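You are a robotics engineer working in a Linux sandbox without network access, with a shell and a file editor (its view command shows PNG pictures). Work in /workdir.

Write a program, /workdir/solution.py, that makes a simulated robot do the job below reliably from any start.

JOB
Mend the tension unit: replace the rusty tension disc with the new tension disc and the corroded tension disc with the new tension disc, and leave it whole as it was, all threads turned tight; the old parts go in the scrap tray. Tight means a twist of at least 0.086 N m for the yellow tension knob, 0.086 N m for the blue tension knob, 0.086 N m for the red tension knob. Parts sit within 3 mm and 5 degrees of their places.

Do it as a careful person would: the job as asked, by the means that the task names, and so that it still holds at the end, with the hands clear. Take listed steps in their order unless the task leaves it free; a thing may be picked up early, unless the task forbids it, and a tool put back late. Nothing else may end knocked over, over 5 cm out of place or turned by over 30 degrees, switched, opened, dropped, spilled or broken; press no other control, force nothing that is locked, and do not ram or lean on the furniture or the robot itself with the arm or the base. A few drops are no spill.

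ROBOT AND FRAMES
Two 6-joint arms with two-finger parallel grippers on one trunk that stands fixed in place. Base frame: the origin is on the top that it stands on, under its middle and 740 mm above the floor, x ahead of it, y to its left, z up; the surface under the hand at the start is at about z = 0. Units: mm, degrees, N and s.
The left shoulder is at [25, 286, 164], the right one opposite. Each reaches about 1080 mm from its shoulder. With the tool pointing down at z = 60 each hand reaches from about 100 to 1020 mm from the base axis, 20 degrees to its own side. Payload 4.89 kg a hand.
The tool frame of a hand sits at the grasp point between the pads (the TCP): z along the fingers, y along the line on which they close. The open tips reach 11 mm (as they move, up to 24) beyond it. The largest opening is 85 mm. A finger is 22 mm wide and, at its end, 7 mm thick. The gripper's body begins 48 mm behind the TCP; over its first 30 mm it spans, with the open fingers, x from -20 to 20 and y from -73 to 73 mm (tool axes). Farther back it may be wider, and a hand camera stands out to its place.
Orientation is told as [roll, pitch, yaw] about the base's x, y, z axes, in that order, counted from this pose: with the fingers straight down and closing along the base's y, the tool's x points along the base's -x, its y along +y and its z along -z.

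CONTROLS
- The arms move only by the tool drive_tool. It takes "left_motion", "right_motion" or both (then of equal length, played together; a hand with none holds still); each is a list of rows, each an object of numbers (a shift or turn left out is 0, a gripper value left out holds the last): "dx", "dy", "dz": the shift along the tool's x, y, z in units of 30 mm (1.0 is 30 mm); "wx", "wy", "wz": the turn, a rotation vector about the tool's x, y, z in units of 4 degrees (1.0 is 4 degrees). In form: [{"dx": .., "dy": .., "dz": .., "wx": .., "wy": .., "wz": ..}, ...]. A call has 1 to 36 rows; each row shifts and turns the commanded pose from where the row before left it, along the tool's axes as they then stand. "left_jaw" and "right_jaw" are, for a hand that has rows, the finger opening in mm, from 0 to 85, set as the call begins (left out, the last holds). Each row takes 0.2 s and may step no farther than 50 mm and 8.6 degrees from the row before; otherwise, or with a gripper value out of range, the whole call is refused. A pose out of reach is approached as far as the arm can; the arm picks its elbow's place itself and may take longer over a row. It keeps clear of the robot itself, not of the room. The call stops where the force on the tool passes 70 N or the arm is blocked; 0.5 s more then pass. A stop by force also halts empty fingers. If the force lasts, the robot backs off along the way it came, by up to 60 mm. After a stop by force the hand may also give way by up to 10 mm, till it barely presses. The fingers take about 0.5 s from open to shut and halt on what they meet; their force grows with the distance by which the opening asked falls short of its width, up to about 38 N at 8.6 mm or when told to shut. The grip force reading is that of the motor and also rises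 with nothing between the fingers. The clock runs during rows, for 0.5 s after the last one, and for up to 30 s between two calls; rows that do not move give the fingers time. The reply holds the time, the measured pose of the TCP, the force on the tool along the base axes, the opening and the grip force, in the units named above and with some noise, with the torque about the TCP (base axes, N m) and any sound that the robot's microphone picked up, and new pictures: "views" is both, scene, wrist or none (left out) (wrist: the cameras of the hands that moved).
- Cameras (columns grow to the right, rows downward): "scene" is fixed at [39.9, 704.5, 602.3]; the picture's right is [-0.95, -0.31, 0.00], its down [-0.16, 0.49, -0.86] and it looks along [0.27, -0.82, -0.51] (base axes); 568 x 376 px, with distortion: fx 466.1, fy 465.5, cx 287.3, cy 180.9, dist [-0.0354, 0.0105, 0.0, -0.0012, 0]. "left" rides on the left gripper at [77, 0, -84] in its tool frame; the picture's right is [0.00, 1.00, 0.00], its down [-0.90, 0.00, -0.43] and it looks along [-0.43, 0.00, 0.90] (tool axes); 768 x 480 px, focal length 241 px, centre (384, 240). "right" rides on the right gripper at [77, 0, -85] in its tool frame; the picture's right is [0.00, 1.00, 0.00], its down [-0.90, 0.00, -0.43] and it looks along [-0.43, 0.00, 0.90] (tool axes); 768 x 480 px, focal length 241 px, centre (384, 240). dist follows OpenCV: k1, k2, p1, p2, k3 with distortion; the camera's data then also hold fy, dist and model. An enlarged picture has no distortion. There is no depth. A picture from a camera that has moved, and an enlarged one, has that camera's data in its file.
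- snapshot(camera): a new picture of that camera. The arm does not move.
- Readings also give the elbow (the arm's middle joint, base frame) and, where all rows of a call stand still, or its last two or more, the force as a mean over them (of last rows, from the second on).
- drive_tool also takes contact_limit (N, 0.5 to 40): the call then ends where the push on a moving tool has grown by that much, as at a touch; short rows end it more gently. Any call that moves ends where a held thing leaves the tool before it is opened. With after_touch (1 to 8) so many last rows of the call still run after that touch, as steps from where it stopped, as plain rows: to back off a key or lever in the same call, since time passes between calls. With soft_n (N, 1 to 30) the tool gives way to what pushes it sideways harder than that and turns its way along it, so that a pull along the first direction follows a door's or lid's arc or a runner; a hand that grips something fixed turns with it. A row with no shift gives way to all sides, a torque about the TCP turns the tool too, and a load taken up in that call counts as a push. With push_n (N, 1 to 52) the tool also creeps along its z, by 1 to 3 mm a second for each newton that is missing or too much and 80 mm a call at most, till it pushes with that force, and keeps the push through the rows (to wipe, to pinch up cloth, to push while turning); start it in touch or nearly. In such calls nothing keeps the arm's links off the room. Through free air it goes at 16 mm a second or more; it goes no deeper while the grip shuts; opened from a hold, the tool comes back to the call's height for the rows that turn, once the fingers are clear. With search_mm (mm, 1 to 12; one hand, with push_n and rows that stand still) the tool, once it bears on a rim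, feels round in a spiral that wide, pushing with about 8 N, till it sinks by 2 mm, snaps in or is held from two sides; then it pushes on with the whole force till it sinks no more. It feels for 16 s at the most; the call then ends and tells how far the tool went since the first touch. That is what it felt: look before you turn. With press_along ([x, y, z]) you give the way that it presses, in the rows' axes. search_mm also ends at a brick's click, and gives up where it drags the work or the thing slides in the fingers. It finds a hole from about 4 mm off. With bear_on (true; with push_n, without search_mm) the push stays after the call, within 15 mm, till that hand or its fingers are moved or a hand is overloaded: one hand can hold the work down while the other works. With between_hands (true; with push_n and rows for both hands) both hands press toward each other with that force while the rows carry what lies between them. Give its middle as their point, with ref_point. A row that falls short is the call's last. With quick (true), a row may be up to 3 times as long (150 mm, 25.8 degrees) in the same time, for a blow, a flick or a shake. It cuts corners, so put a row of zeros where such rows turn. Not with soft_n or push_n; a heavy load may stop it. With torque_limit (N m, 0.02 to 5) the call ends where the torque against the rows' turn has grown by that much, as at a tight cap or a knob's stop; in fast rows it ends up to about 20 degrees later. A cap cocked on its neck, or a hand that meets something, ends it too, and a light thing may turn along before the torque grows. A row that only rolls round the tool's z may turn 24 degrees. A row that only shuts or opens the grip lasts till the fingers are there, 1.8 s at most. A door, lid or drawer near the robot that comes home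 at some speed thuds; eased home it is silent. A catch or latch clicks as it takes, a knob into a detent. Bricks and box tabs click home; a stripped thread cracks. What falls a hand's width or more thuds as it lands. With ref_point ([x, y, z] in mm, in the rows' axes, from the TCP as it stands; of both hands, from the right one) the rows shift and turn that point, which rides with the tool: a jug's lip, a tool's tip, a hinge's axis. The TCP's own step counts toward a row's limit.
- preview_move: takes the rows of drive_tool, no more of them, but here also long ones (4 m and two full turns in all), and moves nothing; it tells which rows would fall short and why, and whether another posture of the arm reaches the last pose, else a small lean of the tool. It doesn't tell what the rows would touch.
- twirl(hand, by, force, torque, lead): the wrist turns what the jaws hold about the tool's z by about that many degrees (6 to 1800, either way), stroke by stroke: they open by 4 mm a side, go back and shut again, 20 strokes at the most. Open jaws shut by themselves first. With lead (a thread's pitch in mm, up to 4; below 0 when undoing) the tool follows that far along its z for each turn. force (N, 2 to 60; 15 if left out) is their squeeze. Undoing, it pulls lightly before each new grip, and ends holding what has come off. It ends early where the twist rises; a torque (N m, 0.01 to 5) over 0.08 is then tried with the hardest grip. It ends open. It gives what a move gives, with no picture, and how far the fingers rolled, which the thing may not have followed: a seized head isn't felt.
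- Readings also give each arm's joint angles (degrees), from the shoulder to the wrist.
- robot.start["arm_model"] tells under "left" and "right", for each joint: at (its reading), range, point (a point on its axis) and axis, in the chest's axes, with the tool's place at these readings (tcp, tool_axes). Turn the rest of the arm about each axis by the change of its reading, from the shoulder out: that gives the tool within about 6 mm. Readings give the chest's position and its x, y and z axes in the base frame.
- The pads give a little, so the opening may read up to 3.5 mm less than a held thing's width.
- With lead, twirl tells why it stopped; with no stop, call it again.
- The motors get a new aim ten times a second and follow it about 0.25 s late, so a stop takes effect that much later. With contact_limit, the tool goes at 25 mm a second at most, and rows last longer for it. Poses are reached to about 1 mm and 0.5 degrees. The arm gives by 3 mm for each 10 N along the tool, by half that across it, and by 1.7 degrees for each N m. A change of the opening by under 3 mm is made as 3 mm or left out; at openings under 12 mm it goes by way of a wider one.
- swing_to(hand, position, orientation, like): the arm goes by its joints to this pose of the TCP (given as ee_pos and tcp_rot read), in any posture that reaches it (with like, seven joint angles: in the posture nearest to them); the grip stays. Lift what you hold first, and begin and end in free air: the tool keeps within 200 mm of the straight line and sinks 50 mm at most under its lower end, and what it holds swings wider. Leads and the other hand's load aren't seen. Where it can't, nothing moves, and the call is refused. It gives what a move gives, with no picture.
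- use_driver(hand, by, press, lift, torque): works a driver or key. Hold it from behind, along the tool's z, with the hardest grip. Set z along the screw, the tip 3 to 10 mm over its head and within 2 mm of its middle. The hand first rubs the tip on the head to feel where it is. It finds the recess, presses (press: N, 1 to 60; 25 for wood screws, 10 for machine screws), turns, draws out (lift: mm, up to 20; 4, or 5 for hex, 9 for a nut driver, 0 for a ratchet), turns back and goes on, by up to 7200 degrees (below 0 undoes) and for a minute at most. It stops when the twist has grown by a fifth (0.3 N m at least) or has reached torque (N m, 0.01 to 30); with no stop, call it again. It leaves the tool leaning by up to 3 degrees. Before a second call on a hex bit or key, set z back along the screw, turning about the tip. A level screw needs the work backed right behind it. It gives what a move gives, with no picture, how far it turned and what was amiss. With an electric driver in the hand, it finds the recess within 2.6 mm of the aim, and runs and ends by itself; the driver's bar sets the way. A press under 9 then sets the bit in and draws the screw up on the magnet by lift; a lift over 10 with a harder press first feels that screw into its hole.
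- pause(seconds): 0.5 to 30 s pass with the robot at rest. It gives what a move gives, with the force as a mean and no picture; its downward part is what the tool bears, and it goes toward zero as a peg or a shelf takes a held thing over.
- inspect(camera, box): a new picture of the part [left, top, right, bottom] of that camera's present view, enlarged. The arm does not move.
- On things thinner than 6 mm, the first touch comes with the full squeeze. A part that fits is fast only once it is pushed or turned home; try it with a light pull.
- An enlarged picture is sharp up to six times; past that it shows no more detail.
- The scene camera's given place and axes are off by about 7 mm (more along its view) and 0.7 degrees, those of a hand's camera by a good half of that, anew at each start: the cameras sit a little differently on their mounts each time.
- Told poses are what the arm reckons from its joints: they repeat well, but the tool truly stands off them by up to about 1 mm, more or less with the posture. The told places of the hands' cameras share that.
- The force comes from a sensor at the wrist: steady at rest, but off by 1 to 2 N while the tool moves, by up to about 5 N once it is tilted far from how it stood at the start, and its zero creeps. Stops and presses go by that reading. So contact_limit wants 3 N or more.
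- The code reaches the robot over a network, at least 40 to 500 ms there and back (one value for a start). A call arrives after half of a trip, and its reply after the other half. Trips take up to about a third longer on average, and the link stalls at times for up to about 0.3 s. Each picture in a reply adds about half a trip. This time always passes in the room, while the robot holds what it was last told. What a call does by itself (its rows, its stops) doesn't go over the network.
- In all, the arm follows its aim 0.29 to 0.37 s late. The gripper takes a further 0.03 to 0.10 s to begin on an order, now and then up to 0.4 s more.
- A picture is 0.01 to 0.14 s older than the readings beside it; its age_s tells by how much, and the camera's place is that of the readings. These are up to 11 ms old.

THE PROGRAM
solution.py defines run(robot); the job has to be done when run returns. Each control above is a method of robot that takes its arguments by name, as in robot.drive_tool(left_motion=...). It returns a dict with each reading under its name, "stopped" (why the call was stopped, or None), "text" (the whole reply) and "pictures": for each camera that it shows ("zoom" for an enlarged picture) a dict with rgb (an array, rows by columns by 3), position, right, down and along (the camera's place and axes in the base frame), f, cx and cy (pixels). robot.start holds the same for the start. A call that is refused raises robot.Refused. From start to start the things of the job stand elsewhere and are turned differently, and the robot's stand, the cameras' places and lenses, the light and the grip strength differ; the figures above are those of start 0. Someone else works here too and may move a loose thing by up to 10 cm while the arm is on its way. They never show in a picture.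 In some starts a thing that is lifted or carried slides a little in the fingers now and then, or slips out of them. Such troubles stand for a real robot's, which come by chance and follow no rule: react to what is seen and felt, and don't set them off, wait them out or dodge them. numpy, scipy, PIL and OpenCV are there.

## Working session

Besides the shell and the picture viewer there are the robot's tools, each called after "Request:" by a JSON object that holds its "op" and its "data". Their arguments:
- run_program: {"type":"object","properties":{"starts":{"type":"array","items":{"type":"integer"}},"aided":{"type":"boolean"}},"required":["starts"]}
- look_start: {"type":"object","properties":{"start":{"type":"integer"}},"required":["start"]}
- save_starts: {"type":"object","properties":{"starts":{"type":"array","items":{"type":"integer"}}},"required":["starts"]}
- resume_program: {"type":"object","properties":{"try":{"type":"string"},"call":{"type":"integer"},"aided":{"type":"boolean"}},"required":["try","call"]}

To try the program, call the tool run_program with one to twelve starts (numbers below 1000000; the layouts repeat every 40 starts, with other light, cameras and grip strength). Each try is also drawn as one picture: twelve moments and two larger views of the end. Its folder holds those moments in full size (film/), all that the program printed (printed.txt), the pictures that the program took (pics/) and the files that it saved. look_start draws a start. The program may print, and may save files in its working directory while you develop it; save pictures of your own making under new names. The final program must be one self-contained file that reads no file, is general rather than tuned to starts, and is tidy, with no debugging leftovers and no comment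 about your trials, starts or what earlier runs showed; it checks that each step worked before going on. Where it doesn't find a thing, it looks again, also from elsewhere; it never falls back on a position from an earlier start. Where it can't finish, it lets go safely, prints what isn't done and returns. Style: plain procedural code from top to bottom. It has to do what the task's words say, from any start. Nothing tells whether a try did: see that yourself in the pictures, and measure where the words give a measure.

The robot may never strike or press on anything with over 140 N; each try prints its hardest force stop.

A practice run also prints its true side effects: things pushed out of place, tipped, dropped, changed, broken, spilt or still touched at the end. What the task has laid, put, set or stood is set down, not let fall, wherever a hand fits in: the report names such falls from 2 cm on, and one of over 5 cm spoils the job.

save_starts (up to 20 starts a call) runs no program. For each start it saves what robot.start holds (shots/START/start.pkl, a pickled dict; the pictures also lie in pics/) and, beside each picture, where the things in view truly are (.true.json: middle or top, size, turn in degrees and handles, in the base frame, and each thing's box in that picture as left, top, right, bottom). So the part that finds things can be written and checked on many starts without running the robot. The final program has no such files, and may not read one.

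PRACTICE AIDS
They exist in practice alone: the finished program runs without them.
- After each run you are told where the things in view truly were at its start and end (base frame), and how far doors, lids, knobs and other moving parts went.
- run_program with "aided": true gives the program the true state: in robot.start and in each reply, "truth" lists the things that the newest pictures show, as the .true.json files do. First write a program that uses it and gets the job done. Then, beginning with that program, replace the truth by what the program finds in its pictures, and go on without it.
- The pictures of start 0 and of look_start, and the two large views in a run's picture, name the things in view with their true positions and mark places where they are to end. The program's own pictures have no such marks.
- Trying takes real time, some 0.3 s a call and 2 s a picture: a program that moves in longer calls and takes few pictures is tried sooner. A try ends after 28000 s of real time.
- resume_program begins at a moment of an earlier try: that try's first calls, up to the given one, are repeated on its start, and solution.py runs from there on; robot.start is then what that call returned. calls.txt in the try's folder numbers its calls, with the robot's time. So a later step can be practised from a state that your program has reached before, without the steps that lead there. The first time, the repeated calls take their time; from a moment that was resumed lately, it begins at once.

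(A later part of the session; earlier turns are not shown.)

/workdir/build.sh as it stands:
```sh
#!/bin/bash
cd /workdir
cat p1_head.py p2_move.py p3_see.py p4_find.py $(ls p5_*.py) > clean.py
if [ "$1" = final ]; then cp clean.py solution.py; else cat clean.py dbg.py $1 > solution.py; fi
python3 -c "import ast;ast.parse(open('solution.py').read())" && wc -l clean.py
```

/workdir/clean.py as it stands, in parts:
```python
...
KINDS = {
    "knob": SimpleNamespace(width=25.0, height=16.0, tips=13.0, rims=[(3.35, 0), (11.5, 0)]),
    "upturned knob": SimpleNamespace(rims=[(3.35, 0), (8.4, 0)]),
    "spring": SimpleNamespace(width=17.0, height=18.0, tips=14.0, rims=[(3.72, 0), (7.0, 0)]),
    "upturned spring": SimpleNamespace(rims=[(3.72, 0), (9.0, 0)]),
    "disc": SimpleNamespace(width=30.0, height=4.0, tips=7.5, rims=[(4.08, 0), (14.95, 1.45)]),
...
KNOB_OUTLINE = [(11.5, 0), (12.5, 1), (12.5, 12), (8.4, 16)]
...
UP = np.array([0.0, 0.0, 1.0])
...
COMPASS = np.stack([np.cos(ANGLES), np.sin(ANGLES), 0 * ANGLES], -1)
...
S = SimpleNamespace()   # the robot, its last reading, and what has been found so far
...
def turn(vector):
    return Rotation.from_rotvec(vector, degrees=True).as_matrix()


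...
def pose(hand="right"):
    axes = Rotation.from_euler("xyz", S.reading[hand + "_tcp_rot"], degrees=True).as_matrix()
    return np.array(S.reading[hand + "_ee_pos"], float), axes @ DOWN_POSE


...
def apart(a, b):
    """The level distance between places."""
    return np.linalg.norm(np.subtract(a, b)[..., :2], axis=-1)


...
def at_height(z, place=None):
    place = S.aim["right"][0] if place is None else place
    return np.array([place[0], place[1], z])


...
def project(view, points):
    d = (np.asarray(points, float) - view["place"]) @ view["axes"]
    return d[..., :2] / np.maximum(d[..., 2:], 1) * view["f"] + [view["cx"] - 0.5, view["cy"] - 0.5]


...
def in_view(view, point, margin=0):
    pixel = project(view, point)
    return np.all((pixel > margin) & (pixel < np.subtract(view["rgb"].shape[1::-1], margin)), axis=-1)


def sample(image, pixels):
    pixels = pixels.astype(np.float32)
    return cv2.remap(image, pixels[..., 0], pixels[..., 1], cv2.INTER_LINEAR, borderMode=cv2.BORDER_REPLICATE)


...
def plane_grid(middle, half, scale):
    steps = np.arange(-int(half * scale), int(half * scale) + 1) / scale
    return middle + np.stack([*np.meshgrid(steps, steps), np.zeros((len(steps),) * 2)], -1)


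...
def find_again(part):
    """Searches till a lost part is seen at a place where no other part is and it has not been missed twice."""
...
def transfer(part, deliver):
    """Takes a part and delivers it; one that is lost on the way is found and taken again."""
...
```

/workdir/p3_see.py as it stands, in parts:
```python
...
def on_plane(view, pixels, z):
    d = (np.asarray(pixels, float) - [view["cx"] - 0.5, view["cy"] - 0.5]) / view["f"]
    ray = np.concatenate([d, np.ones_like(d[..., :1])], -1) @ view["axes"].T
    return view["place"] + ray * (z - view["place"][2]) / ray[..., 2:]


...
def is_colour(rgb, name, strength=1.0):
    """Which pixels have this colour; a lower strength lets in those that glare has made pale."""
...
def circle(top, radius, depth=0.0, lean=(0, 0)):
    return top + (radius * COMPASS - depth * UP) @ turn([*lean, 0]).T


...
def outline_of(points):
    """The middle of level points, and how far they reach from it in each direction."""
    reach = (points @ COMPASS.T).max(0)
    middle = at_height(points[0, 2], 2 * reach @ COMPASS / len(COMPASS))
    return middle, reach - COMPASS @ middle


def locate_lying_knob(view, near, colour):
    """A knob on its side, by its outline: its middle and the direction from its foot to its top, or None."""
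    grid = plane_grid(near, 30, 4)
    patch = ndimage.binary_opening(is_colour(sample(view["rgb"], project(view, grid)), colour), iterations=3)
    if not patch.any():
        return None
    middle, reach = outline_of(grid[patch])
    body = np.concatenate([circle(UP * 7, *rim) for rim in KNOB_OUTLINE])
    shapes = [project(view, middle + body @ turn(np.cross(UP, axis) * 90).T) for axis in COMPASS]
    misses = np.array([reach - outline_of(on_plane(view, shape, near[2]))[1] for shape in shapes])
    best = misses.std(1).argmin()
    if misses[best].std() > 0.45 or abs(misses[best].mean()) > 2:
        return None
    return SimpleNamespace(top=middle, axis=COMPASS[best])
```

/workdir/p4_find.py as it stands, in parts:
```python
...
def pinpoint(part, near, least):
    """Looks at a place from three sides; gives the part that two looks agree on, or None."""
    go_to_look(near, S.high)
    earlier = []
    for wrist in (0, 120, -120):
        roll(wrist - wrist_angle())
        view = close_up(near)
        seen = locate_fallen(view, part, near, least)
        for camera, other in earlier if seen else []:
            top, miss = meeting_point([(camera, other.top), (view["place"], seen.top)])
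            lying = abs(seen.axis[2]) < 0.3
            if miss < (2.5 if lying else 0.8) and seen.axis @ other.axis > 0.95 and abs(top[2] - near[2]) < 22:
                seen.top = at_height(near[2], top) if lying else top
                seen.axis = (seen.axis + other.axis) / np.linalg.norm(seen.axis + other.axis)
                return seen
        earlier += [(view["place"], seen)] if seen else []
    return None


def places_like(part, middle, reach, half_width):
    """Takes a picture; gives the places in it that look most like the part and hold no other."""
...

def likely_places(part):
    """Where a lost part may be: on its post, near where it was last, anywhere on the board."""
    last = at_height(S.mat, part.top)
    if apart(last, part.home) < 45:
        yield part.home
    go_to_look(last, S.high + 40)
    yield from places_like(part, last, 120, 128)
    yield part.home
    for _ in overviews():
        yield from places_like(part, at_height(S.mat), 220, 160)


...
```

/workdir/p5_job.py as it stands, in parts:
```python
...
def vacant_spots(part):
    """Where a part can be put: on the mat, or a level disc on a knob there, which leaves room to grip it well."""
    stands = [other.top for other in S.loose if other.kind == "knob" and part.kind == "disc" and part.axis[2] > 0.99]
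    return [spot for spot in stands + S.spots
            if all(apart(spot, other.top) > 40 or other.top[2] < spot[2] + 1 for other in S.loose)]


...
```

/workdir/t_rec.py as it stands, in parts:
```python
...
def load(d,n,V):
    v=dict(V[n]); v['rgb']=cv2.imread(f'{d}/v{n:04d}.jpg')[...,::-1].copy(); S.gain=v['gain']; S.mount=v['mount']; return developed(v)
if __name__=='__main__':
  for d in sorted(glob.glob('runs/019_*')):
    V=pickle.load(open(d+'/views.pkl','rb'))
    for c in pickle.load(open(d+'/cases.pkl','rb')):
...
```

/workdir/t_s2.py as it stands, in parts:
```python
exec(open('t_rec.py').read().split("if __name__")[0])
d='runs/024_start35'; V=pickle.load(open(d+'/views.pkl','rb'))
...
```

```bash
cd /workdir; for s in 48 56 72; do echo == $s; tac runs/027_start$s/log.txt | awk '{print} /FORCED/{exit}' | tac | sed 's/{name=\([^,]*\), [^}]*}/\1/' | sed 's/, 10, \[-12.*\]) =/) =/' | cut -c1-200 | head -48; done
```

```text
== 48
FORCED DROP yellow post's upper disc [113.  -1.] 56.3
    . #274 t=386.5 [334.6, 9.1, 67.5] [0.0, -0.1, -0.1] F [-0.5, 0.0, -0.2] gap 21.2 
  ! thread_on Lost("the yellow post's upper disc has slipped out of the fingers")
  > follow_unit() t=386.5
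    locate(view#277, knob, [221.14, 10.39, 95.55], 12) = {top=[221.59, 10.35, 95.55], axis=[-0.0, -0.0, 1.0], seen=0.786, score=0.849}
    locate(view#278, knob, [220.92, -54.68, 95.55], 12) = {top=[221.48, -54.55, 95.55], axis=[-0.0, 0.0, 1.0], seen=0.682, score=0.776}
  > find_again(yellow post's upper disc) t=390.1
    > places_like(yellow post's upper disc, [334.82, 9.54, 9.55], 120, 128) t=391.7
    places_like() = []
    > pinpoint(yellow post's upper disc, [221.43, 75.46, 61.55], 0.300) t=391.7
      locate(view#283, disc, [221.43, 75.46, 61.55]) = {top=[221.17, 74.62, 58.11], axis=[-0.0, 0.01, 1.0], seen=0.661, score=0.606}
      locate(view#285, disc, [221.43, 75.46, 61.55]) = {top=[221.25, 74.92, 58.46], axis=[0.01, -0.03, 1.0], seen=0.562, score=0.409}
    pinpoint() = {top=[221.25, 74.69, 57.93], axis=[0.01, -0.01, 1.0], seen=0.562, score=0.409}
    > places_like(yellow post's upper disc, [271.22, 10.47, 9.55], 220, 160) t=401.1
    places_like() = []
    > places_like(yellow post's upper disc, [291.23, -129.53, 9.55], 220, 160) t=405.3
    places_like() = [[242.83, -161.53, 13.55]]
    > pinpoint(yellow post's upper disc, [242.83, -161.53, 13.55], 0.450) t=405.3
      locate(view#294, disc, [242.83, -161.53, 13.55]) = None
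      locate(view#296, disc, [242.83, -161.53, 13.55]) = None
      locate(view#298, disc, [242.83, -161.53, 13.55]) = None
    > places_like(yellow post's upper disc, [351.22, 10.48, 9.55], 220, 160) t=421.2
    places_like() = [[349.96, 14.7, 23.55]]
    > pinpoint(yellow post's upper disc, [349.96, 14.7, 23.55], 0.450) t=421.2
      locate(view#304, disc, [349.96, 14.7, 23.55]) = {top=[340.39, 18.95, 7.36], axis=[-0.46, -0.12, 0.88], seen=0.510, score=0.574}
      locate(view#306, disc, [349.96, 14.7, 23.55]) = None
      locate(view#308, disc, [349.96, 14.7, 23.55]) = None
    > places_like(yellow post's upper disc, [291.22, 130.47, 9.55], 220, 160) t=437.9
    places_like() = [[316.42, 23.18, 23.55]]
    > pinpoint(yellow post's upper disc, [316.42, 23.18, 23.55], 0.450) t=437.9
      locate(view#314, disc, [316.42, 23.18, 23.55]) = None
      locate(view#316, disc, [316.42, 23.18, 23.55]) = None
      locate(view#318, disc, [316.42, 23.18, 23.55]) = None
  ! find_again Trouble("the yellow post's upper disc was not found again")
! replace_disc Trouble("the yellow post's upper disc was not found again")
> withdraw() t=449.3
mount [-1.39 -1.83  1.9  -0.1   0.39 -0.09] real 609
== 56
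FORCED DROP red post's upper disc [113.  -2.] 56.4
    . #637 t=953.0 [333.9, 58.6, 67.2] [0.0, 0.2, 0.1] F [-0.4, -0.7, -0.5] gap 21.2 
  ! thread_on Lost("the red post's upper disc has slipped out of the fingers")
  > follow_unit() t=953.0
    locate(view#640, knob, [221.17, 124.49, 94.84], 12) = {top=[221.47, 124.48, 94.84], axis=[-0.0, -0.0, 1.0], seen=0.755, score=0.818}
    locate(view#641, knob, [220.48, 59.66, 95.24], 12) = {top=[221.31, 59.37, 95.24], axis=[-0.0, 0.0, 1.0], seen=0.734, score=0.810}
  > find_again(red post's upper disc) t=956.6
    > places_like(red post's upper disc, [334.19, 58.89, 9.24], 120, 128) t=958.0
    places_like() = []
    > pinpoint(red post's upper disc, [220.78, -5.47, 61.05], 0.300) t=958.0
      locate(view#646, disc, [220.78, -5.47, 61.05]) = {top=[220.81, -5.39, 57.79], axis=[0.0, 0.0, 1.0], seen=0.620, score=0.472}
      locate(view#648, disc, [220.78, -5.47, 61.05]) = {top=[220.73, -4.8, 58.11], axis=[0.0, -0.0, 1.0], seen=0.516, score=0.458}
    pinpoint() = {top=[220.84, -5.19, 57.29], axis=[0.0, -0.0, 1.0], seen=0.516, score=0.458}
    > places_like(red post's upper disc, [270.49, 59.7, 9.24], 220, 160) t=966.6
    places_like() = []
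    > places_like(red post's upper disc, [290.49, -80.3, 9.24], 220, 160) t=969.8
    places_like() = [[213.04, -217.58, 23.24], [242.09, -111.9, 13.24], [328.09, -111.5, 13.24]]
    > pinpoint(red post's upper disc, [213.04, -217.58, 23.24], 0.450) t=969.8
      locate(view#657, disc, [213.04, -217.58, 23.24]) = None
      locate(view#659, disc, [213.04, -217.58, 23.24]) = None
      locate(view#661, disc, [213.04, -217.58, 23.24]) = None
    > pinpoint(red post's upper disc, [242.09, -111.9, 13.24], 0.450) t=980.0
      locate(view#664, disc, [242.09, -111.9, 13.24]) = None
      locate(view#666, disc, [242.09, -111.9, 13.24]) = None
      locate(view#668, disc, [242.09, -111.9, 13.24]) = None
    > pinpoint(red post's upper disc, [328.09, -111.5, 13.24], 0.450) t=991.7
      locate(view#671, disc, [328.09, -111.5, 13.24]) = None
      locate(view#673, disc, [328.09, -111.5, 13.24]) = None
      locate(view#675, disc, [328.09, -111.5, 13.24]) = None
    > places_like(red post's upper disc, [350.49, 59.7, 9.24], 220, 160) t=1008.7
    places_like() = [[240.09, -115.1, 13.24], [322.09, -115.5, 13.24]]
    > pinpoint(red post's upper disc, [240.09, -115.1, 13.24], 0.450) t=1008.7
      locate(view#681, disc, [240.09, -115.1, 13.24]) = None
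      locate(view#683, disc, [240.09, -115.1, 13.24]) = None
      locate(view#685, disc, [240.09, -115.1, 13.24]) = None
    > pinpoint(red post's upper disc, [322.09, -115.5, 13.24], 0.450) t=1019.4
      locate(view#688, disc, [322.09, -115.5, 13.24]) = None
      locate(view#690, disc, [322.09, -115.5, 13.24]) = None
      locate(view#692, disc, [322.09, -115.5, 13.24]) = None
    > places_like(red post's upper disc, [290.49, 179.7, 9.24], 220, 160) t=1036.6
    places_like() = []
  ! find_again Trouble("the red post's upper disc was not found again")
! replace_disc Trouble("the red post's upper disc was not found again")
> withdraw() t=1036.6
mount [-0.54 -2.58  0.41  0.    0.17  0.23] real 1433
== 72
FORCED DROP red knob [ 20. -64.] 134.9
    . #582 t=1007.1 [244.6, -104.2, 135.0] [0.0, -0.2, 131.6] F [-0.4, -0.7, -0.8] gap 16.4 
  ! park Lost('the red knob has slipped out of the fingers')
  > follow_unit() t=1007.1
    locate(view#584, knob, [218.39, 25.26, 95.14], 12) = {top=[218.0, 25.81, 95.14], axis=[-0.0, -0.0, 1.0], seen=0.839, score=0.844}
    locate(view#585, knob, [219.36, -39.83, 95.04], 12) = {top=[218.38, -39.34, 95.04], axis=[-0.0, 0.0, 1.0], seen=0.740, score=0.767}
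  > find_again(red knob) t=1011.4
    > pinpoint(red knob, [219.15, -104.45, 101.55], 0.300) t=1011.4
      locate(view#588, knob, [219.15, -104.45, 101.55]) = None
      locate(view#588, upturned knob, [219.15, -104.45, 101.55]) = None
      locate_lying_knob(view#588, [219.15, -104.45, 97.55], red) = None
      locate(view#590, knob, [219.15, -104.45, 101.55]) = {top=[219.02, -94.58, 96.8], axis=[-0.08, -0.09, 0.99], seen=0.464, score=0.309}
      locate(view#590, upturned knob, [219.15, -104.45, 101.55]) = None
      locate_lying_knob(view#590, [219.15, -104.45, 97.55], red) = None
      locate(view#592, knob, [219.15, -104.45, 101.55]) = None
      locate(view#592, upturned knob, [219.15, -104.45, 101.55]) = None
      locate_lying_knob(view#592, [219.15, -104.45, 97.55], red) = None
    > places_like(red knob, [244.57, -104.17, 9.04], 120, 128) t=1026.8
    places_like() = [[316.97, -207.77, 25.04], [196.17, -133.37, 25.04], [238.57, -208.17, 25.04]]
    > pinpoint(red knob, [316.97, -207.77, 25.04], 0.450) t=1026.8
      locate(view#597, knob, [316.97, -207.77, 25.04]) = None
      locate(view#597, upturned knob, [316.97, -207.77, 25.04]) = None
      locate_lying_knob(view#597, [316.97, -207.77, 21.04], red) = None
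      locate(view#599, knob, [316.97, -207.77, 25.04]) = None
      locate(view#599, upturned knob, [316.97, -207.77, 25.04]) = None
      locate_lying_knob(view#599, [316.97, -207.77, 21.04], red) = None
      locate(view#601, knob, [316.97, -207.77, 25.04]) = None
      locate(view#601, upturned knob, [316.97, -207.77, 25.04]) = None
      locate_lying_knob(view#601, [316.97, -207.77, 21.04], red) = None
    > pinpoint(red knob, [196.17, -133.37, 25.04], 0.450) t=1036.5
      locate(view#604, knob, [196.17, -133.37, 25.04]) = None
      locate(view#604, upturned knob, [196.17, -133.37, 25.04]) = None
      locate_lying_knob(view#604, [196.17, -133.37, 21.04], red) = None
      locate(view#606, knob, [196.17, -133.37, 25.04]) = None
      locate(view#606, upturned knob, [196.17, -133.37, 25.04]) = None
      locate_lying_knob(view#606, [196.17, -133.37, 21.04], red) = None
      locate(view#608, knob, [196.17, -133.37, 25.04]) = None
      locate(view#608, upturned knob, [196.17, -133.37, 25.04]) = None
      locate_lying_knob(view#608, [196.17, -133.37, 21.04], red) = None
    > pinpoint(red knob, [238.57, -208.17, 25.04], 0.450) t=1048.7
      locate(view#611, knob, [238.57, -208.17, 25.04]) = None
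      locate(view#611, upturned knob, [238.57, -208.17, 25.04]) = None
      locate_lying_knob(view#611, [238.57, -208.17, 21.04], red) = None
      locate(view#613, knob, [238.57, -208.17, 25.04]) = None
      locate(view#613, upturned knob, [238.57, -208.17, 25.04]) = None
      locate_lying_knob(view#613, [238.57, -208.17, 21.04], red) = None
      locate(view#615, knob, [238.57, -208.17, 25.04]) = None
      locate(view#615, upturned knob, [238.57, -208.17, 25.04]) = None
```

```bash
cd /workdir && tac runs/027_start72/log.txt | awk '{print} /FORCED/{exit}' | tac | sed 's/{name=\([^,]*\), [^}]*}/\1/' | sed 's/, 10, \[-12.*\]) =/) =/' | grep -v "= None" | cut -c1-200 | tail -32; cat > t_s3.py <<'E'
exec(open('t_rec.py').read().split("if __name__")[0])
d='runs/027_start72'; V=pickle.load(open(d+'/views.pkl','rb'))
ns=[n for n in sorted(V) if n>583]
c=np.array([410,-125,15.]); tiles=[]
for n in ns:
    v=load(d,n,V)
    if not in_view(v,c,10) or v['f']<300: continue
    g=plane_grid(c,60,2.5)
    im=sample(v['rgb'],project(v,g)).copy(); cv2.putText(im,'%d %s'%(n,v['place'].round().astype(int).tolist()),(3,15),0,0.45,(255,0,255),1); tiles.append(im)
    print(n,[(t['centre'],t.get('tilt')) for t in v['truth'] if t['name']=='red tension knob'])
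tiles=tiles[:15]
while len(tiles)%5: tiles.append(tiles[0]*0)
cv2.imwrite('v/s72.png',np.vstack([np.hstack(tiles[i:i+5]) for i in range(0,len(tiles),5)])[...,::-1])
E
python3 t_s3.py
```

```text
    > places_like(red knob, [244.57, -104.17, 9.04], 120, 128) t=1026.8
    places_like() = [[316.97, -207.77, 25.04], [196.17, -133.37, 25.04], [238.57, -208.17, 25.04]]
    > pinpoint(red knob, [316.97, -207.77, 25.04], 0.450) t=1026.8
    > pinpoint(red knob, [196.17, -133.37, 25.04], 0.450) t=1036.5
    > pinpoint(red knob, [238.57, -208.17, 25.04], 0.450) t=1048.7
    > pinpoint(red knob, [219.15, -104.45, 101.55], 0.300) t=1061.6
      locate(view#620, knob, [219.15, -104.45, 101.55]) = {top=[218.77, -95.68, 95.18], axis=[-0.1, -0.05, 0.99], seen=0.427, score=0.317}
    > places_like(red knob, [269.34, -39.9, 9.04], 220, 160) t=1079.5
    places_like() = [[405.84, -123.18, 25.04], [169.74, -207.5, 25.04], [238.54, -207.5, 25.04]]
    > pinpoint(red knob, [405.84, -123.18, 25.04], 0.450) t=1079.5
    > pinpoint(red knob, [169.74, -207.5, 25.04], 0.450) t=1091.1
      locate(view#635, upturned knob, [169.74, -207.5, 25.04]) = {top=[169.98, -208.84, 14.73], axis=[0.38, 0.23, 0.9], seen=0.599, score=0.729}
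      locate(view#639, upturned knob, [169.74, -207.5, 25.04]) = {top=[161.64, -206.54, 8.48], axis=[0.01, -0.0, 1.0], seen=0.594, score=0.607}
    > pinpoint(red knob, [238.54, -207.5, 25.04], 0.450) t=1103.9
    > places_like(red knob, [289.36, -179.89, 9.04], 220, 160) t=1121.4
    places_like() = [[405.57, -126.49, 25.04], [239.36, -209.49, 25.04], [238.96, -278.29, 25.04]]
    > pinpoint(red knob, [405.57, -126.49, 25.04], 0.450) t=1121.4
    > pinpoint(red knob, [239.36, -209.49, 25.04], 0.450) t=1132.7
      locate(view#663, upturned knob, [239.36, -209.49, 25.04]) = {top=[236.02, -206.45, 8.89], axis=[-0.0, 0.01, 1.0], seen=0.568, score=0.607}
    > pinpoint(red knob, [238.96, -278.29, 25.04], 0.450) t=1145.3
    > places_like(red knob, [349.34, -39.88, 9.04], 220, 160) t=1162.2
    places_like() = [[407.33, -123.04, 25.04], [318.54, -207.48, 25.04], [239.74, -207.48, 25.04]]
    > pinpoint(red knob, [407.33, -123.04, 25.04], 0.450) t=1162.2
    > pinpoint(red knob, [318.54, -207.48, 25.04], 0.450) t=1174.0
    > pinpoint(red knob, [239.74, -207.48, 25.04], 0.450) t=1186.6
    > places_like(red knob, [289.31, 80.11, 9.04], 220, 160) t=1203.7
    places_like() = [[406.57, -121.34, 25.04]]
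    > pinpoint(red knob, [406.57, -121.34, 25.04], 0.450) t=1203.7
  ! find_again Trouble('the red knob was not found again')
! replace_disc Trouble('the red knob was not found again')
> withdraw() t=1215.9
mount [-1.12 -4.45 -5.03  0.14 -0.    0.05] real 1679
625 [([410.0, -125.0, 15.0], 47)]
628 [([410.0, -125.0, 15.0], 47)]
630 [([410.0, -125.0, 15.0], 47)]
632 [([410.0, -125.0, 15.0], 47)]
649 [([410.0, -125.0, 15.0], 47)]
652 [([410.0, -125.0, 15.0], 47)]
654 [([410.0, -125.0, 15.0], 47)]
656 [([410.0, -125.0, 15.0], 47)]
673 [([410.0, -125.0, 15.0], 47)]
676 [([410.0, -125.0, 15.0], 47)]
678 [([410.0, -125.0, 15.0], 47)]
680 [([410.0, -125.0, 15.0], 47)]
697 [([410.0, -125.0, 15.0], 47)]
700 [([410.0, -125.0, 15.0], 47)]
702 [([410.0, -125.0, 15.0], 47)]
704 [([410.0, -125.0, 15.0], 47)]
```

View /workdir/v/s72.png

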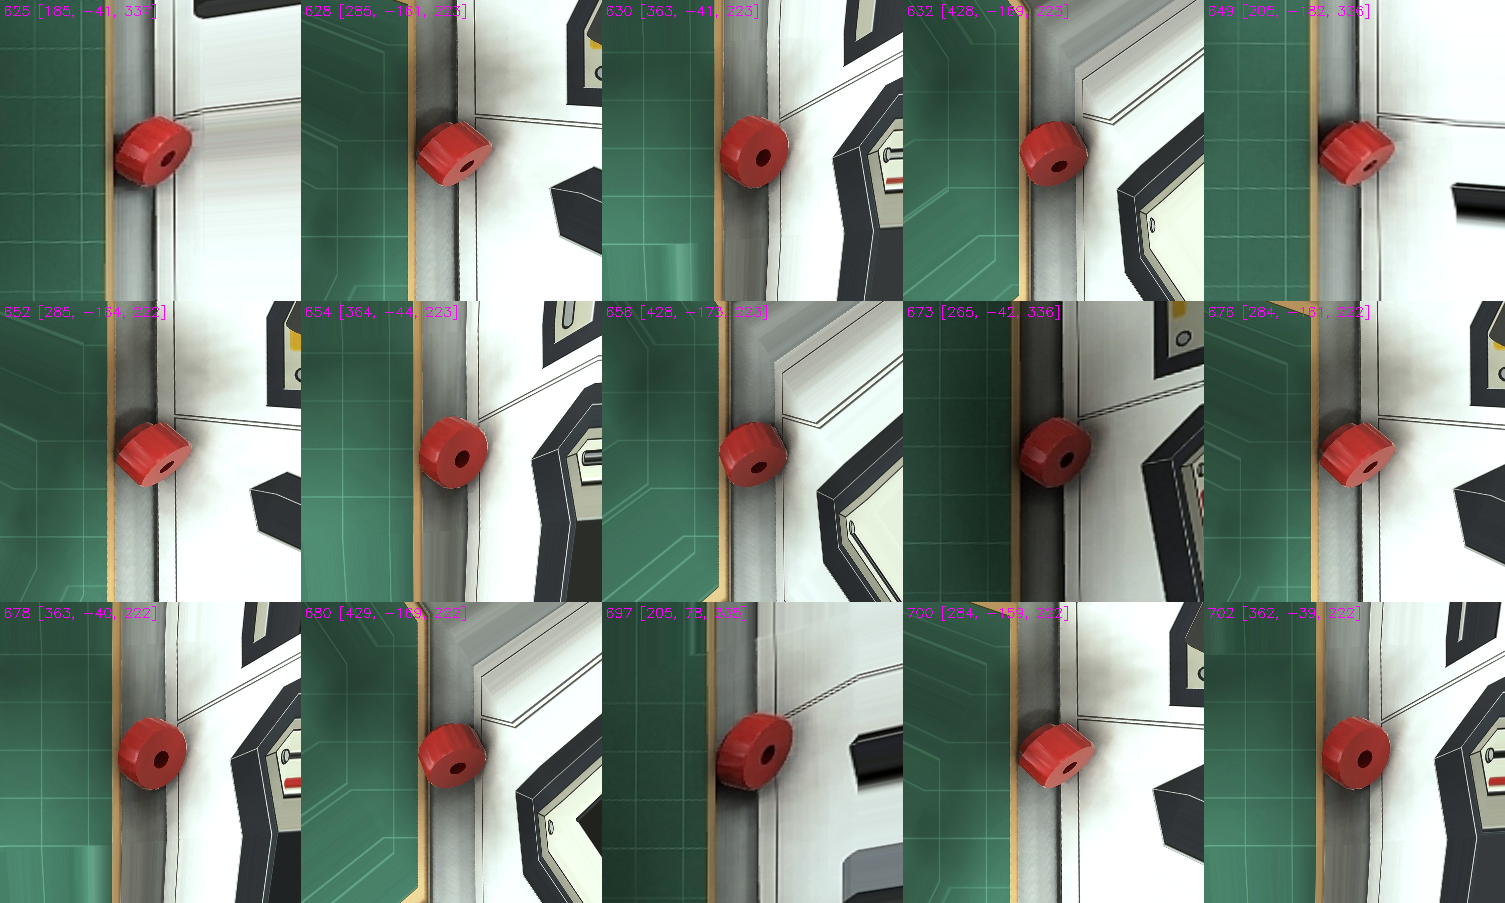

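View /workdir/runs/027_start72/film.png

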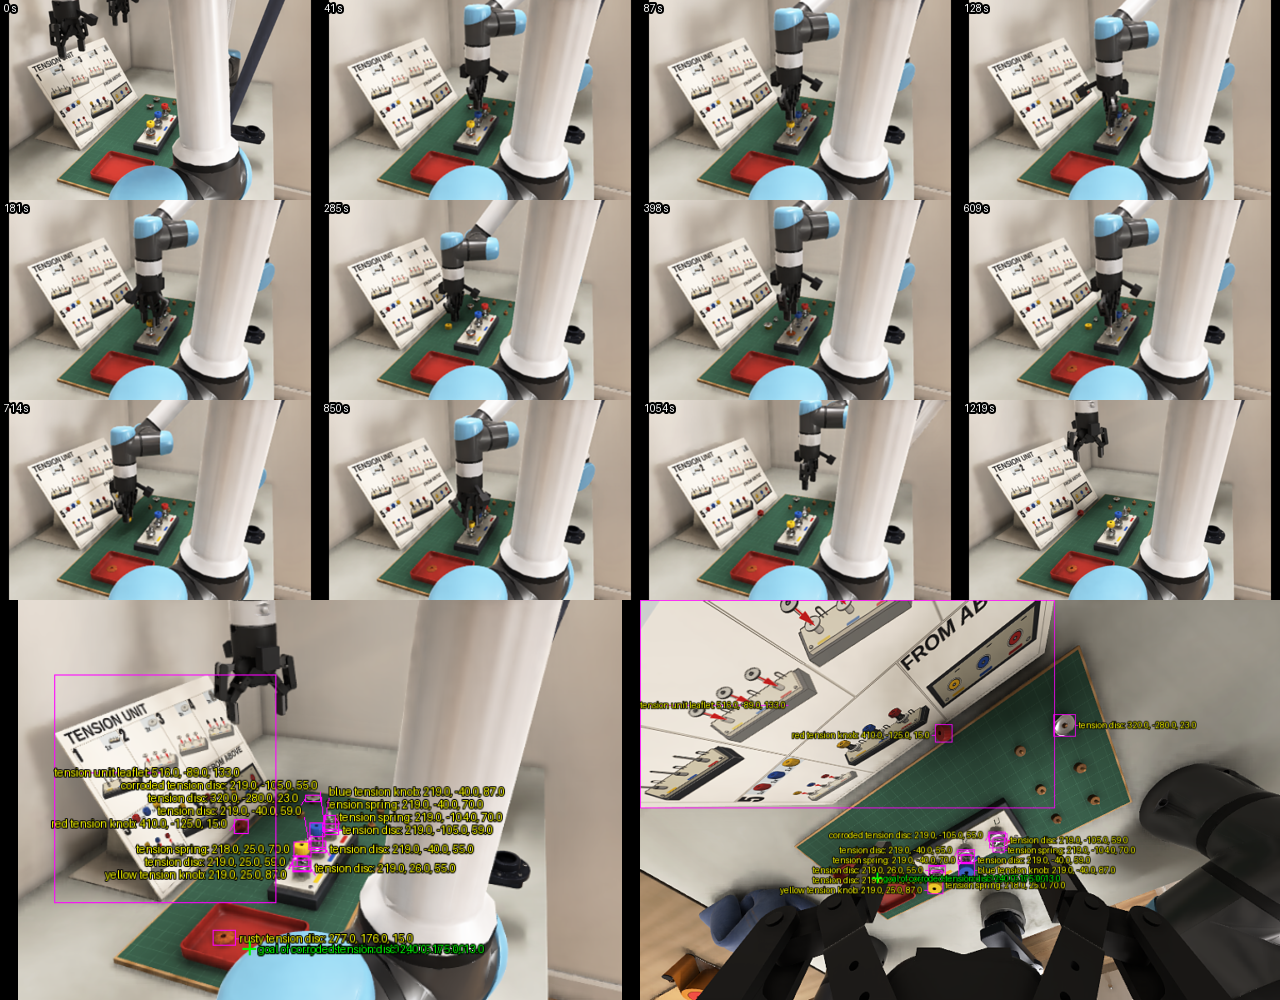

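```bash
cd /workdir && python3 - <<'E'
s=open('p3_see.py').read()
old=s[s.index("def locate_lying_knob"):]
new='''def locate_lying_knob(view, near, colour):
    """A knob on its side or aslant, by its outline: its middle and the direction from foot to top, or None."""
    grid = plane_grid(near, 30, 4)
    patch = ndimage.binary_opening(is_colour(sample(view["rgb"], project(view, grid)), colour), iterations=3)
    if not patch.any():
        return None
    middle, reach = outline_of(grid[patch])
    body = np.concatenate([circle(UP * 7, *rim) for rim in KNOB_OUTLINE])
    for tilts in ([90], [52, 128]):
        poses = [turn(np.cross(UP, way) * tilt) for tilt in tilts for way in COMPASS]
        shapes = [on_plane(view, project(view, middle + body @ axes.T), near[2]) for axes in poses]
        misses = np.array([reach - outline_of(shape)[1] for shape in shapes])
        best = misses.std(1).argmin()
        if misses[best].std() < 0.45 and abs(misses[best].mean()) < 2:
            return SimpleNamespace(top=middle, axis=poses[best] @ UP)
    return None


'''
s=s.replace(old,new)
open('p3_see.py','w').write(s)
s=open('p4_find.py').read()
s=s.replace("lying = abs(seen.axis[2]) < 0.3","lying = abs(seen.axis[2]) < 0.65")
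s=s.replace('''    """Where a lost part may be: on its post, near where it was last, anywhere on the board."""
    last = at_height(S.mat, part.top)
    if apart(last, part.home) < 45:
        yield part.home
''','''    """Where a lost part may be: on its post or a loose knob, near where it was last, anywhere on the board."""
    last = at_height(S.mat, part.top)
    perches = [part.home] + [top + UP * KINDS["disc"].height for top in knob_stands(part)]
    yield from (place for place in perches if apart(last, place) < 45)
''')
s=s.replace('''    yield from places_like(part, last, 120, 128)
    yield part.home
''','''    yield from places_like(part, last, 120, 128)
    yield from perches
''')
s=s.replace('''def likely_places(part):''','''def knob_stands(part):
    """The tops of the knobs that stand on the mat, if the part is a disc and so can lie on one."""
    return [other.top for other in S.loose if other.kind == "knob" and part.kind == "disc"]


def likely_places(part):''')
open('p4_find.py','w').write(s)
s=open('p5_job.py').read()
s=s.replace('''    stands = [other.top for other in S.loose if other.kind == "knob" and part.kind == "disc" and part.axis[2] > 0.99]
''','''    stands = knob_stands(part) if part.axis[2] > 0.99 else []
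''')
open('p5_job.py','w').write(s)
E
./build.sh; tail -c 300 p3_see.py | cat -A | tail -5; head -3 p4_find.py; cat > t_s4.py <<'E'
exec(open('t_rec.py').read().split("if __name__")[0])
d='runs/027_start72'; V=pickle.load(open(d+'/views.pkl','rb'))
for n in (628,630,632,652,654,656,676,678,680,700,702,704):
    r=locate_lying_knob(load(d,n,V),np.array([406,-123,21.]),'red')
    print(n,r and (r.top.round(1),r.axis.round(2)))
# earlier cases
for d in sorted(glob.glob('runs/02[0-7]_*')):
    try: L=open(d+'/log.txt').read(); V=pickle.load(open(d+'/views.pkl','rb'))
    except Exception: continue
    for m in re.finditer(r'locate_lying_knob\(view#(\d+), (\[.*?\]), (\w+)\) = (.*)',L):
        n=int(m.group(1))
        if d.endswith('027_start72') or n not in V or 'gain' not in V[n]: continue
        r=locate_lying_knob(load(d,n,V),np.array(eval(m.group(2))),m.group(3))
        if r and abs(r.axis[2])>0.1:
            print(d,n,m.group(4)[:60],r.top.round(1),r.axis.round(2),[(t['centre'],t.get('tilt')) for t in V[n]['truth'] or [] if t['name']==m.group(3)+' tension knob'])
E
python3 t_s4.py
```

```text
1209 clean.py
        if misses[best].std() < 0.45 and abs(misses[best].mean()) < 2:$
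            return SimpleNamespace(top=middle, axis=poses[best] @ UP)$
    return None$
$
$
# ---------------------------------------------------------------- finding the job

def knob_patches(view, name, z):
628 (array([ 406.1, -125.7,   21. ]), array([0.48, 0.63, 0.62]))
630 (array([ 409.2, -122.1,   21. ]), array([-0.39, -0.68, -0.62]))
632 (array([ 410.2, -125.1,   21. ]), array([-0.25, -0.75,  0.62]))
652 (array([ 406.3, -126. ,   21. ]), array([0.48, 0.63, 0.62]))
654 (array([ 409.2, -122.3,   21. ]), array([-0.44, -0.66, -0.62]))
656 (array([ 410.5, -125.3,   21. ]), array([-0.25, -0.75,  0.62]))
676 (array([ 406.2, -125.6,   21. ]), array([0.48, 0.63, 0.62]))
678 (array([ 409.2, -122.2,   21. ]), array([-0.44, -0.66, -0.62]))
680 (array([ 410.5, -125.1,   21. ]), array([-0.25, -0.75,  0.62]))
700 (array([ 406.2, -125.8,   21. ]), array([0.48, 0.63, 0.62]))
702 (array([ 409. , -122.3,   21. ]), array([-0.44, -0.66, -0.62]))
704 (array([ 410.3, -125.1,   21. ]), array([-0.25, -0.75,  0.62]))
```

```bash
cd /workdir && python3 - <<'E'
s=open('p3_see.py').read()
s=s.replace('''    for tilts in ([90], [52, 128]):
        poses = [turn(np.cross(UP, way) * tilt) for tilt in tilts for way in COMPASS]
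''','''    for tilt, tolerance in ((90, 0.45), (52, 0.6)):
        poses = [turn(np.cross(UP, way) * tilt) for way in COMPASS]
''').replace("misses[best].std() < 0.45 and","misses[best].std() < tolerance and")
open('p3_see.py','w').write(s)
E
./build.sh; python3 t_s4.py; grep -n "FORCED" runs/027_start72/log.txt | tail -1; cat > x8.py <<'E'

# resume harness: carry on with a lost part
def mend(to_do):
    y=S.reading['right_ee_pos'][1]
    run,call,k={-104:('027_start72',582,0),9:('027_start48',274,2),58:('027_start56',637,2)}[int(y)]
    st=_pk.load(open('/workdir/runs/%s/states.pkl'%run,'rb'))
    for a,v in _pk.loads(st[call]).items(): setattr(S,a,v)
    S.aim={h:pose(h) for h in('left','right')}
    part=S.stack[k]
    find_again(part)
    transfer(part,thread_on if k else park)
E
./build.sh x8.py
```

```text
1209 clean.py
628 (array([ 406.1, -125.7,   21. ]), array([0.48, 0.63, 0.62]))
630 (array([ 409.2, -122.1,   21. ]), array([0.39, 0.68, 0.62]))
632 (array([ 410.2, -125.1,   21. ]), array([-0.25, -0.75,  0.62]))
652 (array([ 406.3, -126. ,   21. ]), array([0.48, 0.63, 0.62]))
654 (array([ 409.2, -122.3,   21. ]), array([0.39, 0.68, 0.62]))
656 (array([ 410.5, -125.3,   21. ]), array([-0.25, -0.75,  0.62]))
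676 (array([ 406.2, -125.6,   21. ]), array([0.48, 0.63, 0.62]))
678 (array([ 409.2, -122.2,   21. ]), array([0.39, 0.68, 0.62]))
680 (array([ 410.5, -125.1,   21. ]), array([-0.25, -0.75,  0.62]))
700 (array([ 406.2, -125.8,   21. ]), array([0.48, 0.63, 0.62]))
702 (array([ 409. , -122.3,   21. ]), array([0.39, 0.68, 0.62]))
704 (array([ 410.3, -125.1,   21. ]), array([-0.25, -0.75,  0.62]))
349:FORCED DROP red knob [ 20. -64.] 134.9
1209 clean.py
```

Request:
{"op": "resume_program", "data": {"try": "027_start72", "call": 582, "aided": true}}

```text
start 72: the program ran to its end; ended at 1321 s after 177 calls; force stops 0; side effects: none; picture: runs/028_start72/film.png
truly, at the start (base frame, mm): tension disc middle [320.0, -210.0, 23.0], turned -90.0 degrees; tension disc middle [220.0, 25.0, 59.0], turned -90.0 degrees; tension spring middle [220.0, 25.0, 70.0], turned -90.0 degrees; tension disc middle [220.0, -40.0, 55.0], turned -90.0 degrees; tension disc middle [220.0, -40.0, 59.0], turned -90.0 degrees; tension spring middle [220.0, -40.0, 70.0], turned -90.0 degrees; tension disc middle [320.0, -280.0, 23.0], turned -90.0 degrees; tension disc middle [220.0, -105.0, 59.0], turned -90.0 degrees; tension spring middle [220.0, -105.0, 70.0], turned -90.0 degrees; yellow tension knob middle [220.0, 25.0, 87.0], turned -90.0 degrees; blue tension knob middle [220.0, -40.0, 87.0], turned -90.0 degrees; red tension knob middle [220.0, -105.0, 87.0], turned -90.0 degrees; rusty tension disc middle [220.0, 25.0, 55.0], turned -90.0 degrees; corroded tension disc middle [220.0, -105.0, 55.0], turned -90.0 degrees; tray top [240.0, 175.0, 13.0], turned 0.0 degrees; tension unit leaflet middle [516.0, -89.0, 133.0], turned -91.0 degrees
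truly, at the end (base frame, mm): tension disc middle [219.0, 26.0, 55.0], turned -101.0 degrees; tension disc middle [219.0, 25.0, 59.0], turned -89.0 degrees; tension spring middle [218.0, 25.0, 70.0], turned -89.0 degrees; tension disc middle [219.0, -40.0, 55.0], turned -90.0 degrees; tension disc middle [219.0, -40.0, 59.0], turned -90.0 degrees; tension spring middle [219.0, -40.0, 70.0], turned -90.0 degrees; tension disc middle [320.0, -280.0, 23.0], turned -90.0 degrees; tension disc middle [219.0, -105.0, 59.0], turned -90.0 degrees; tension spring middle [219.0, -104.0, 70.0], turned -90.0 degrees; yellow tension knob middle [219.0, 25.0, 87.0], turned -39.0 degrees; blue tension knob middle [219.0, -40.0, 87.0], turned -89.0 degrees; red tension knob middle [411.0, -125.0, 13.0], turned -45.0 degrees; rusty tension disc middle [277.0, 176.0, 15.0], turned -89.0 degrees; corroded tension disc middle [219.0, -105.0, 55.0], turned -90.0 degrees; tray top [240.0, 175.0, 13.0], turned 0.0 degrees; tension unit leaflet middle [518.0, -89.0, 133.0], turned -90.0 degrees
Looking again: the red knob could not be gripped.
Stopped: the red knob was not found again. Not done: replacing the rusty disc, replacing the corroded disc, checking that all knobs are tight.
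```

Request:
{"op": "resume_program", "data": {"try": "027_start48", "call": 274, "aided": true}}

```text
start 48: the program ran to its end; ended at 443 s after 41 calls; force stops 0; side effects: none; picture: runs/029_start48/film.png
truly, at the start (base frame, mm): tension disc middle [320.0, -160.0, 23.0], turned -90.0 degrees; tension disc middle [220.0, 75.0, 59.0], turned -90.0 degrees; tension spring middle [220.0, 75.0, 70.0], turned -90.0 degrees; tension disc middle [220.0, 10.0, 59.0], turned -90.0 degrees; tension spring middle [220.0, 10.0, 70.0], turned -90.0 degrees; tension disc middle [320.0, -230.0, 23.0], turned -90.0 degrees; tension disc middle [220.0, -55.0, 59.0], turned -90.0 degrees; tension spring middle [220.0, -55.0, 70.0], turned -90.0 degrees; yellow tension knob middle [220.0, 75.0, 87.0], turned -90.0 degrees; blue tension knob middle [220.0, 10.0, 87.0], turned -90.0 degrees; red tension knob middle [220.0, -55.0, 87.0], turned -90.0 degrees; tray top [240.0, 225.0, 13.0], turned 0.0 degrees; tension unit leaflet middle [520.0, 82.0, 133.0], turned -88.0 degrees; scrap tray middle [240.0, 225.0, 20.0], turned 0.0 degrees
truly, at the end (base frame, mm): tension disc middle [220.0, 74.0, 55.0], turned -90.0 degrees; tension disc middle [220.0, 74.0, 59.0], turned -91.0 degrees; tension spring middle [331.0, -48.0, 18.0], turned -90.0 degrees; tension disc middle [220.0, 10.0, 59.0], turned -90.0 degrees; tension spring middle [220.0, 10.0, 70.0], turned -90.0 degrees; tension disc middle [320.0, -230.0, 23.0], turned -90.0 degrees; tension disc middle [220.0, -55.0, 59.0], turned -90.0 degrees; tension spring middle [220.0, -55.0, 70.0], turned -90.0 degrees; yellow tension knob middle [334.0, 10.0, 17.0], turned 123.0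 degrees; blue tension knob middle [220.0, 10.0, 87.0], turned -90.0 degrees; red tension knob middle [220.0, -55.0, 87.0], turned -90.0 degrees; rusty tension disc middle [278.0, 224.0, 15.0], turned 0.0 degrees; corroded tension disc middle [220.0, -55.0, 55.0], turned -90.0 degrees; tray top [240.0, 225.0, 13.0], turned 0.0 degrees; tension bracket middle [220.0, 10.0, 50.0], turned -90.0 degrees; repair board middle [260.0, 10.0, 15.0], turned -90.0 degrees
The tension unit is mended.
```

```bash
cd /workdir && cat runs/028_start72/log.txt | sed 's/{name=\([^,]*\), [^}]*}/\1/' | sed 's/, 10, \[-12.*\]) =/) =/' | grep -v "= None" | cut -c1-200 | tail -60;  cat > t_s3.py <<'E'
exec(open('t_rec.py').read().split("if __name__")[0])
d='runs/028_start72'; V=pickle.load(open(d+'/views.pkl','rb'))
ns=[n for n in sorted(V) if n>60]
c=np.array([410,-125,15.]); tiles=[]
for n in ns:
    v=load(d,n,V)
    if not in_view(v,c,10) or v['f']<1000: continue
    g=plane_grid(c,60,2.5)
    im=sample(v['rgb'],project(v,g)).copy(); cv2.putText(im,'%d %s'%(n,v['place'].round().astype(int).tolist()),(3,15),0,0.45,(255,0,255),1); tiles.append(im)
    print(n,[(t['centre'],t.get('tilt')) for t in v['truth'] if t['name']=='red tension knob'])
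tiles=tiles[:5]
while len(tiles)%5: tiles.append(tiles[0]*0)
cv2.imwrite('v/s72.png',np.vstack([np.hstack(tiles[i:i+5]) for i in range(0,len(tiles),5)])[...,::-1])
E
python3 t_s3.py | head -4
```

```text
    locate_lying_knob(view#50, [406.15, -123.44, 21.04], red) = {top=[406.04, -125.85, 21.04], axis=[0.48, 0.63, 0.62]}
    locate_lying_knob(view#52, [406.15, -123.44, 21.04], red) = {top=[408.96, -121.97, 21.04], axis=[0.39, 0.68, 0.62]}
  pinpoint() = {top=[410.4, -124.71, 25.04], axis=[0.44, 0.65, 0.62]}
> pick(red knob) t=1098.5
  roomiest_grip(red knob, []) = [-10, -6]
    . #57 t=1112.1 [415.7, -123.2, 48.2] [0.0, -0.1, 10.1] F [-1.0, -0.1, 0.6] gap 36.0 stopped in row 14 (right hand): 
  reach_for(red knob, 13.000) = False
  roomiest_grip(red knob, [-10]) = [30, 6]
    . #64 t=1128.3 [405.1, -121.4, 39.3] [0.1, -0.1, -30.1] F [-0.6, 0.3, -0.9] gap 35.6 stopped in row 19 (right hand): 
  reach_for(red knob, 13.000) = False
  roomiest_grip(red knob, [-10, 30]) = [-10, -6]
    . #73 t=1145.9 [415.8, -123.5, 46.2] [0.0, -0.2, 9.8] F [-0.3, -0.2, -0.3] gap 36.0 stopped in row 15 (right hand): 
  reach_for(red knob, 13.000) = False
! pick Lost('the red knob could not be gripped')
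> follow_unit() t=1145.9
  locate(view#76, knob, [218.39, 25.26, 95.14], 12) = {top=[217.94, 25.62, 95.14], axis=[-0.0, -0.0, 1.0], seen=0.839, score=0.838}
  locate(view#77, knob, [219.36, -39.83, 95.04], 12) = {top=[218.25, -39.44, 95.04], axis=[-0.0, 0.0, 1.0], seen=0.729, score=0.781}
> find_again(red knob) t=1150.3
  > places_like(red knob, [410.4, -124.71, 9.04], 120, 128) t=1152.8
  places_like() = [[406.58, -124.71, 25.04]]
  > pinpoint(red knob, [406.58, -124.71, 25.04], 0.450) t=1152.8
    locate_lying_knob(view#82, [406.58, -124.71, 21.04], red) = {top=[406.24, -126.04, 21.04], axis=[0.52, 0.59, 0.62]}
    locate_lying_knob(view#84, [406.58, -124.71, 21.04], red) = {top=[409.33, -121.85, 21.04], axis=[-0.78, 0.1, 0.62]}
    locate_lying_knob(view#86, [406.58, -124.71, 21.04], red) = {top=[411.25, -125.74, 21.04], axis=[-0.25, -0.75, 0.62]}
  > pinpoint(red knob, [219.15, -104.45, 101.55], 0.300) t=1162.3
  > places_like(red knob, [269.34, -39.9, 9.04], 220, 160) t=1180.5
  places_like() = [[405.85, -123.3, 25.04], [169.74, -207.5, 25.04], [238.94, -207.9, 25.04]]
  > pinpoint(red knob, [405.85, -123.3, 25.04], 0.450) t=1180.5
    locate_lying_knob(view#99, [405.85, -123.3, 21.04], red) = {top=[406.29, -126.14, 21.04], axis=[0.52, 0.59, 0.62]}
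    locate_lying_knob(view#101, [405.85, -123.3, 21.04], red) = {top=[409.49, -121.77, 21.04], axis=[-0.78, 0.1, 0.62]}
    locate_lying_knob(view#103, [405.85, -123.3, 21.04], red) = {top=[411.38, -125.47, 21.04], axis=[-0.25, -0.75, 0.62]}
  > pinpoint(red knob, [169.74, -207.5, 25.04], 0.450) t=1192.3
    locate(view#106, upturned knob, [169.74, -207.5, 25.04]) = {top=[169.77, -208.31, 14.0], axis=[0.36, 0.24, 0.9], seen=0.625, score=0.736}
  > pinpoint(red knob, [238.94, -207.9, 25.04], 0.450) t=1205.0
    locate(view#117, upturned knob, [238.94, -207.9, 25.04]) = {top=[235.79, -206.67, 8.51], axis=[0.0, 0.0, 1.0], seen=0.573, score=0.600}
  > places_like(red knob, [289.36, -179.89, 9.04], 220, 160) t=1222.5
  places_like() = [[405.36, -126.26, 25.04], [239.36, -209.49, 25.04], [238.96, -279.09, 25.04]]
  > pinpoint(red knob, [405.36, -126.26, 25.04], 0.450) t=1222.5
    locate_lying_knob(view#123, [405.36, -126.26, 21.04], red) = {top=[406.4, -125.95, 21.04], axis=[0.52, 0.59, 0.62]}
    locate_lying_knob(view#125, [405.36, -126.26, 21.04], red) = {top=[409.84, -121.99, 21.04], axis=[-0.79, 0.05, 0.62]}
    locate_lying_knob(view#127, [405.36, -126.26, 21.04], red) = {top=[411.14, -125.47, 21.04], axis=[-0.25, -0.75, 0.62]}
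  > pinpoint(red knob, [239.36, -209.49, 25.04], 0.450) t=1234.7
  > pinpoint(red knob, [238.96, -279.09, 25.04], 0.450) t=1247.0
  > places_like(red knob, [349.34, -39.88, 9.04], 220, 160) t=1264.1
  places_like() = [[407.53, -122.83, 25.04], [318.94, -207.48, 25.04], [240.14, -207.48, 25.04]]
  > pinpoint(red knob, [407.53, -122.83, 25.04], 0.450) t=1264.1
    locate_lying_knob(view#147, [407.53, -122.83, 21.04], red) = {top=[406.07, -125.74, 21.04], axis=[0.48, 0.63, 0.62]}
    locate_lying_knob(view#149, [407.53, -122.83, 21.04], red) = {top=[409.41, -121.7, 21.04], axis=[-0.78, 0.1, 0.62]}
    locate_lying_knob(view#151, [407.53, -122.83, 21.04], red) = {top=[411.29, -125.64, 21.04], axis=[-0.25, -0.75, 0.62]}
  > pinpoint(red knob, [318.94, -207.48, 25.04], 0.450) t=1275.5
  > pinpoint(red knob, [240.14, -207.48, 25.04], 0.450) t=1288.0
  > places_like(red knob, [289.31, 80.11, 9.04], 220, 160) t=1305.1
  places_like() = [[406.24, -121.12, 25.04]]
  > pinpoint(red knob, [406.24, -121.12, 25.04], 0.450) t=1305.1
    locate_lying_knob(view#171, [406.24, -121.12, 21.04], red) = {top=[406.13, -125.72, 21.04], axis=[0.48, 0.63, 0.62]}
    locate_lying_knob(view#173, [406.24, -121.12, 21.04], red) = {top=[409.38, -121.69, 21.04], axis=[-0.78, 0.1, 0.62]}
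    locate_lying_knob(view#175, [406.24, -121.12, 21.04], red) = {top=[411.42, -125.56, 21.04], axis=[-0.25, -0.75, 0.62]}
! find_again Trouble('the red knob was not found again')
> withdraw() t=1317.4
mount [-1.12 -4.45 -5.03  0.14 -0.    0.05] real 255
82 [([411.0, -125.0, 13.0], 44)]
84 [([411.0, -125.0, 13.0], 44)]
86 [([411.0, -125.0, 13.0], 44)]
99 [([411.0, -125.0, 13.0], 44)]
```

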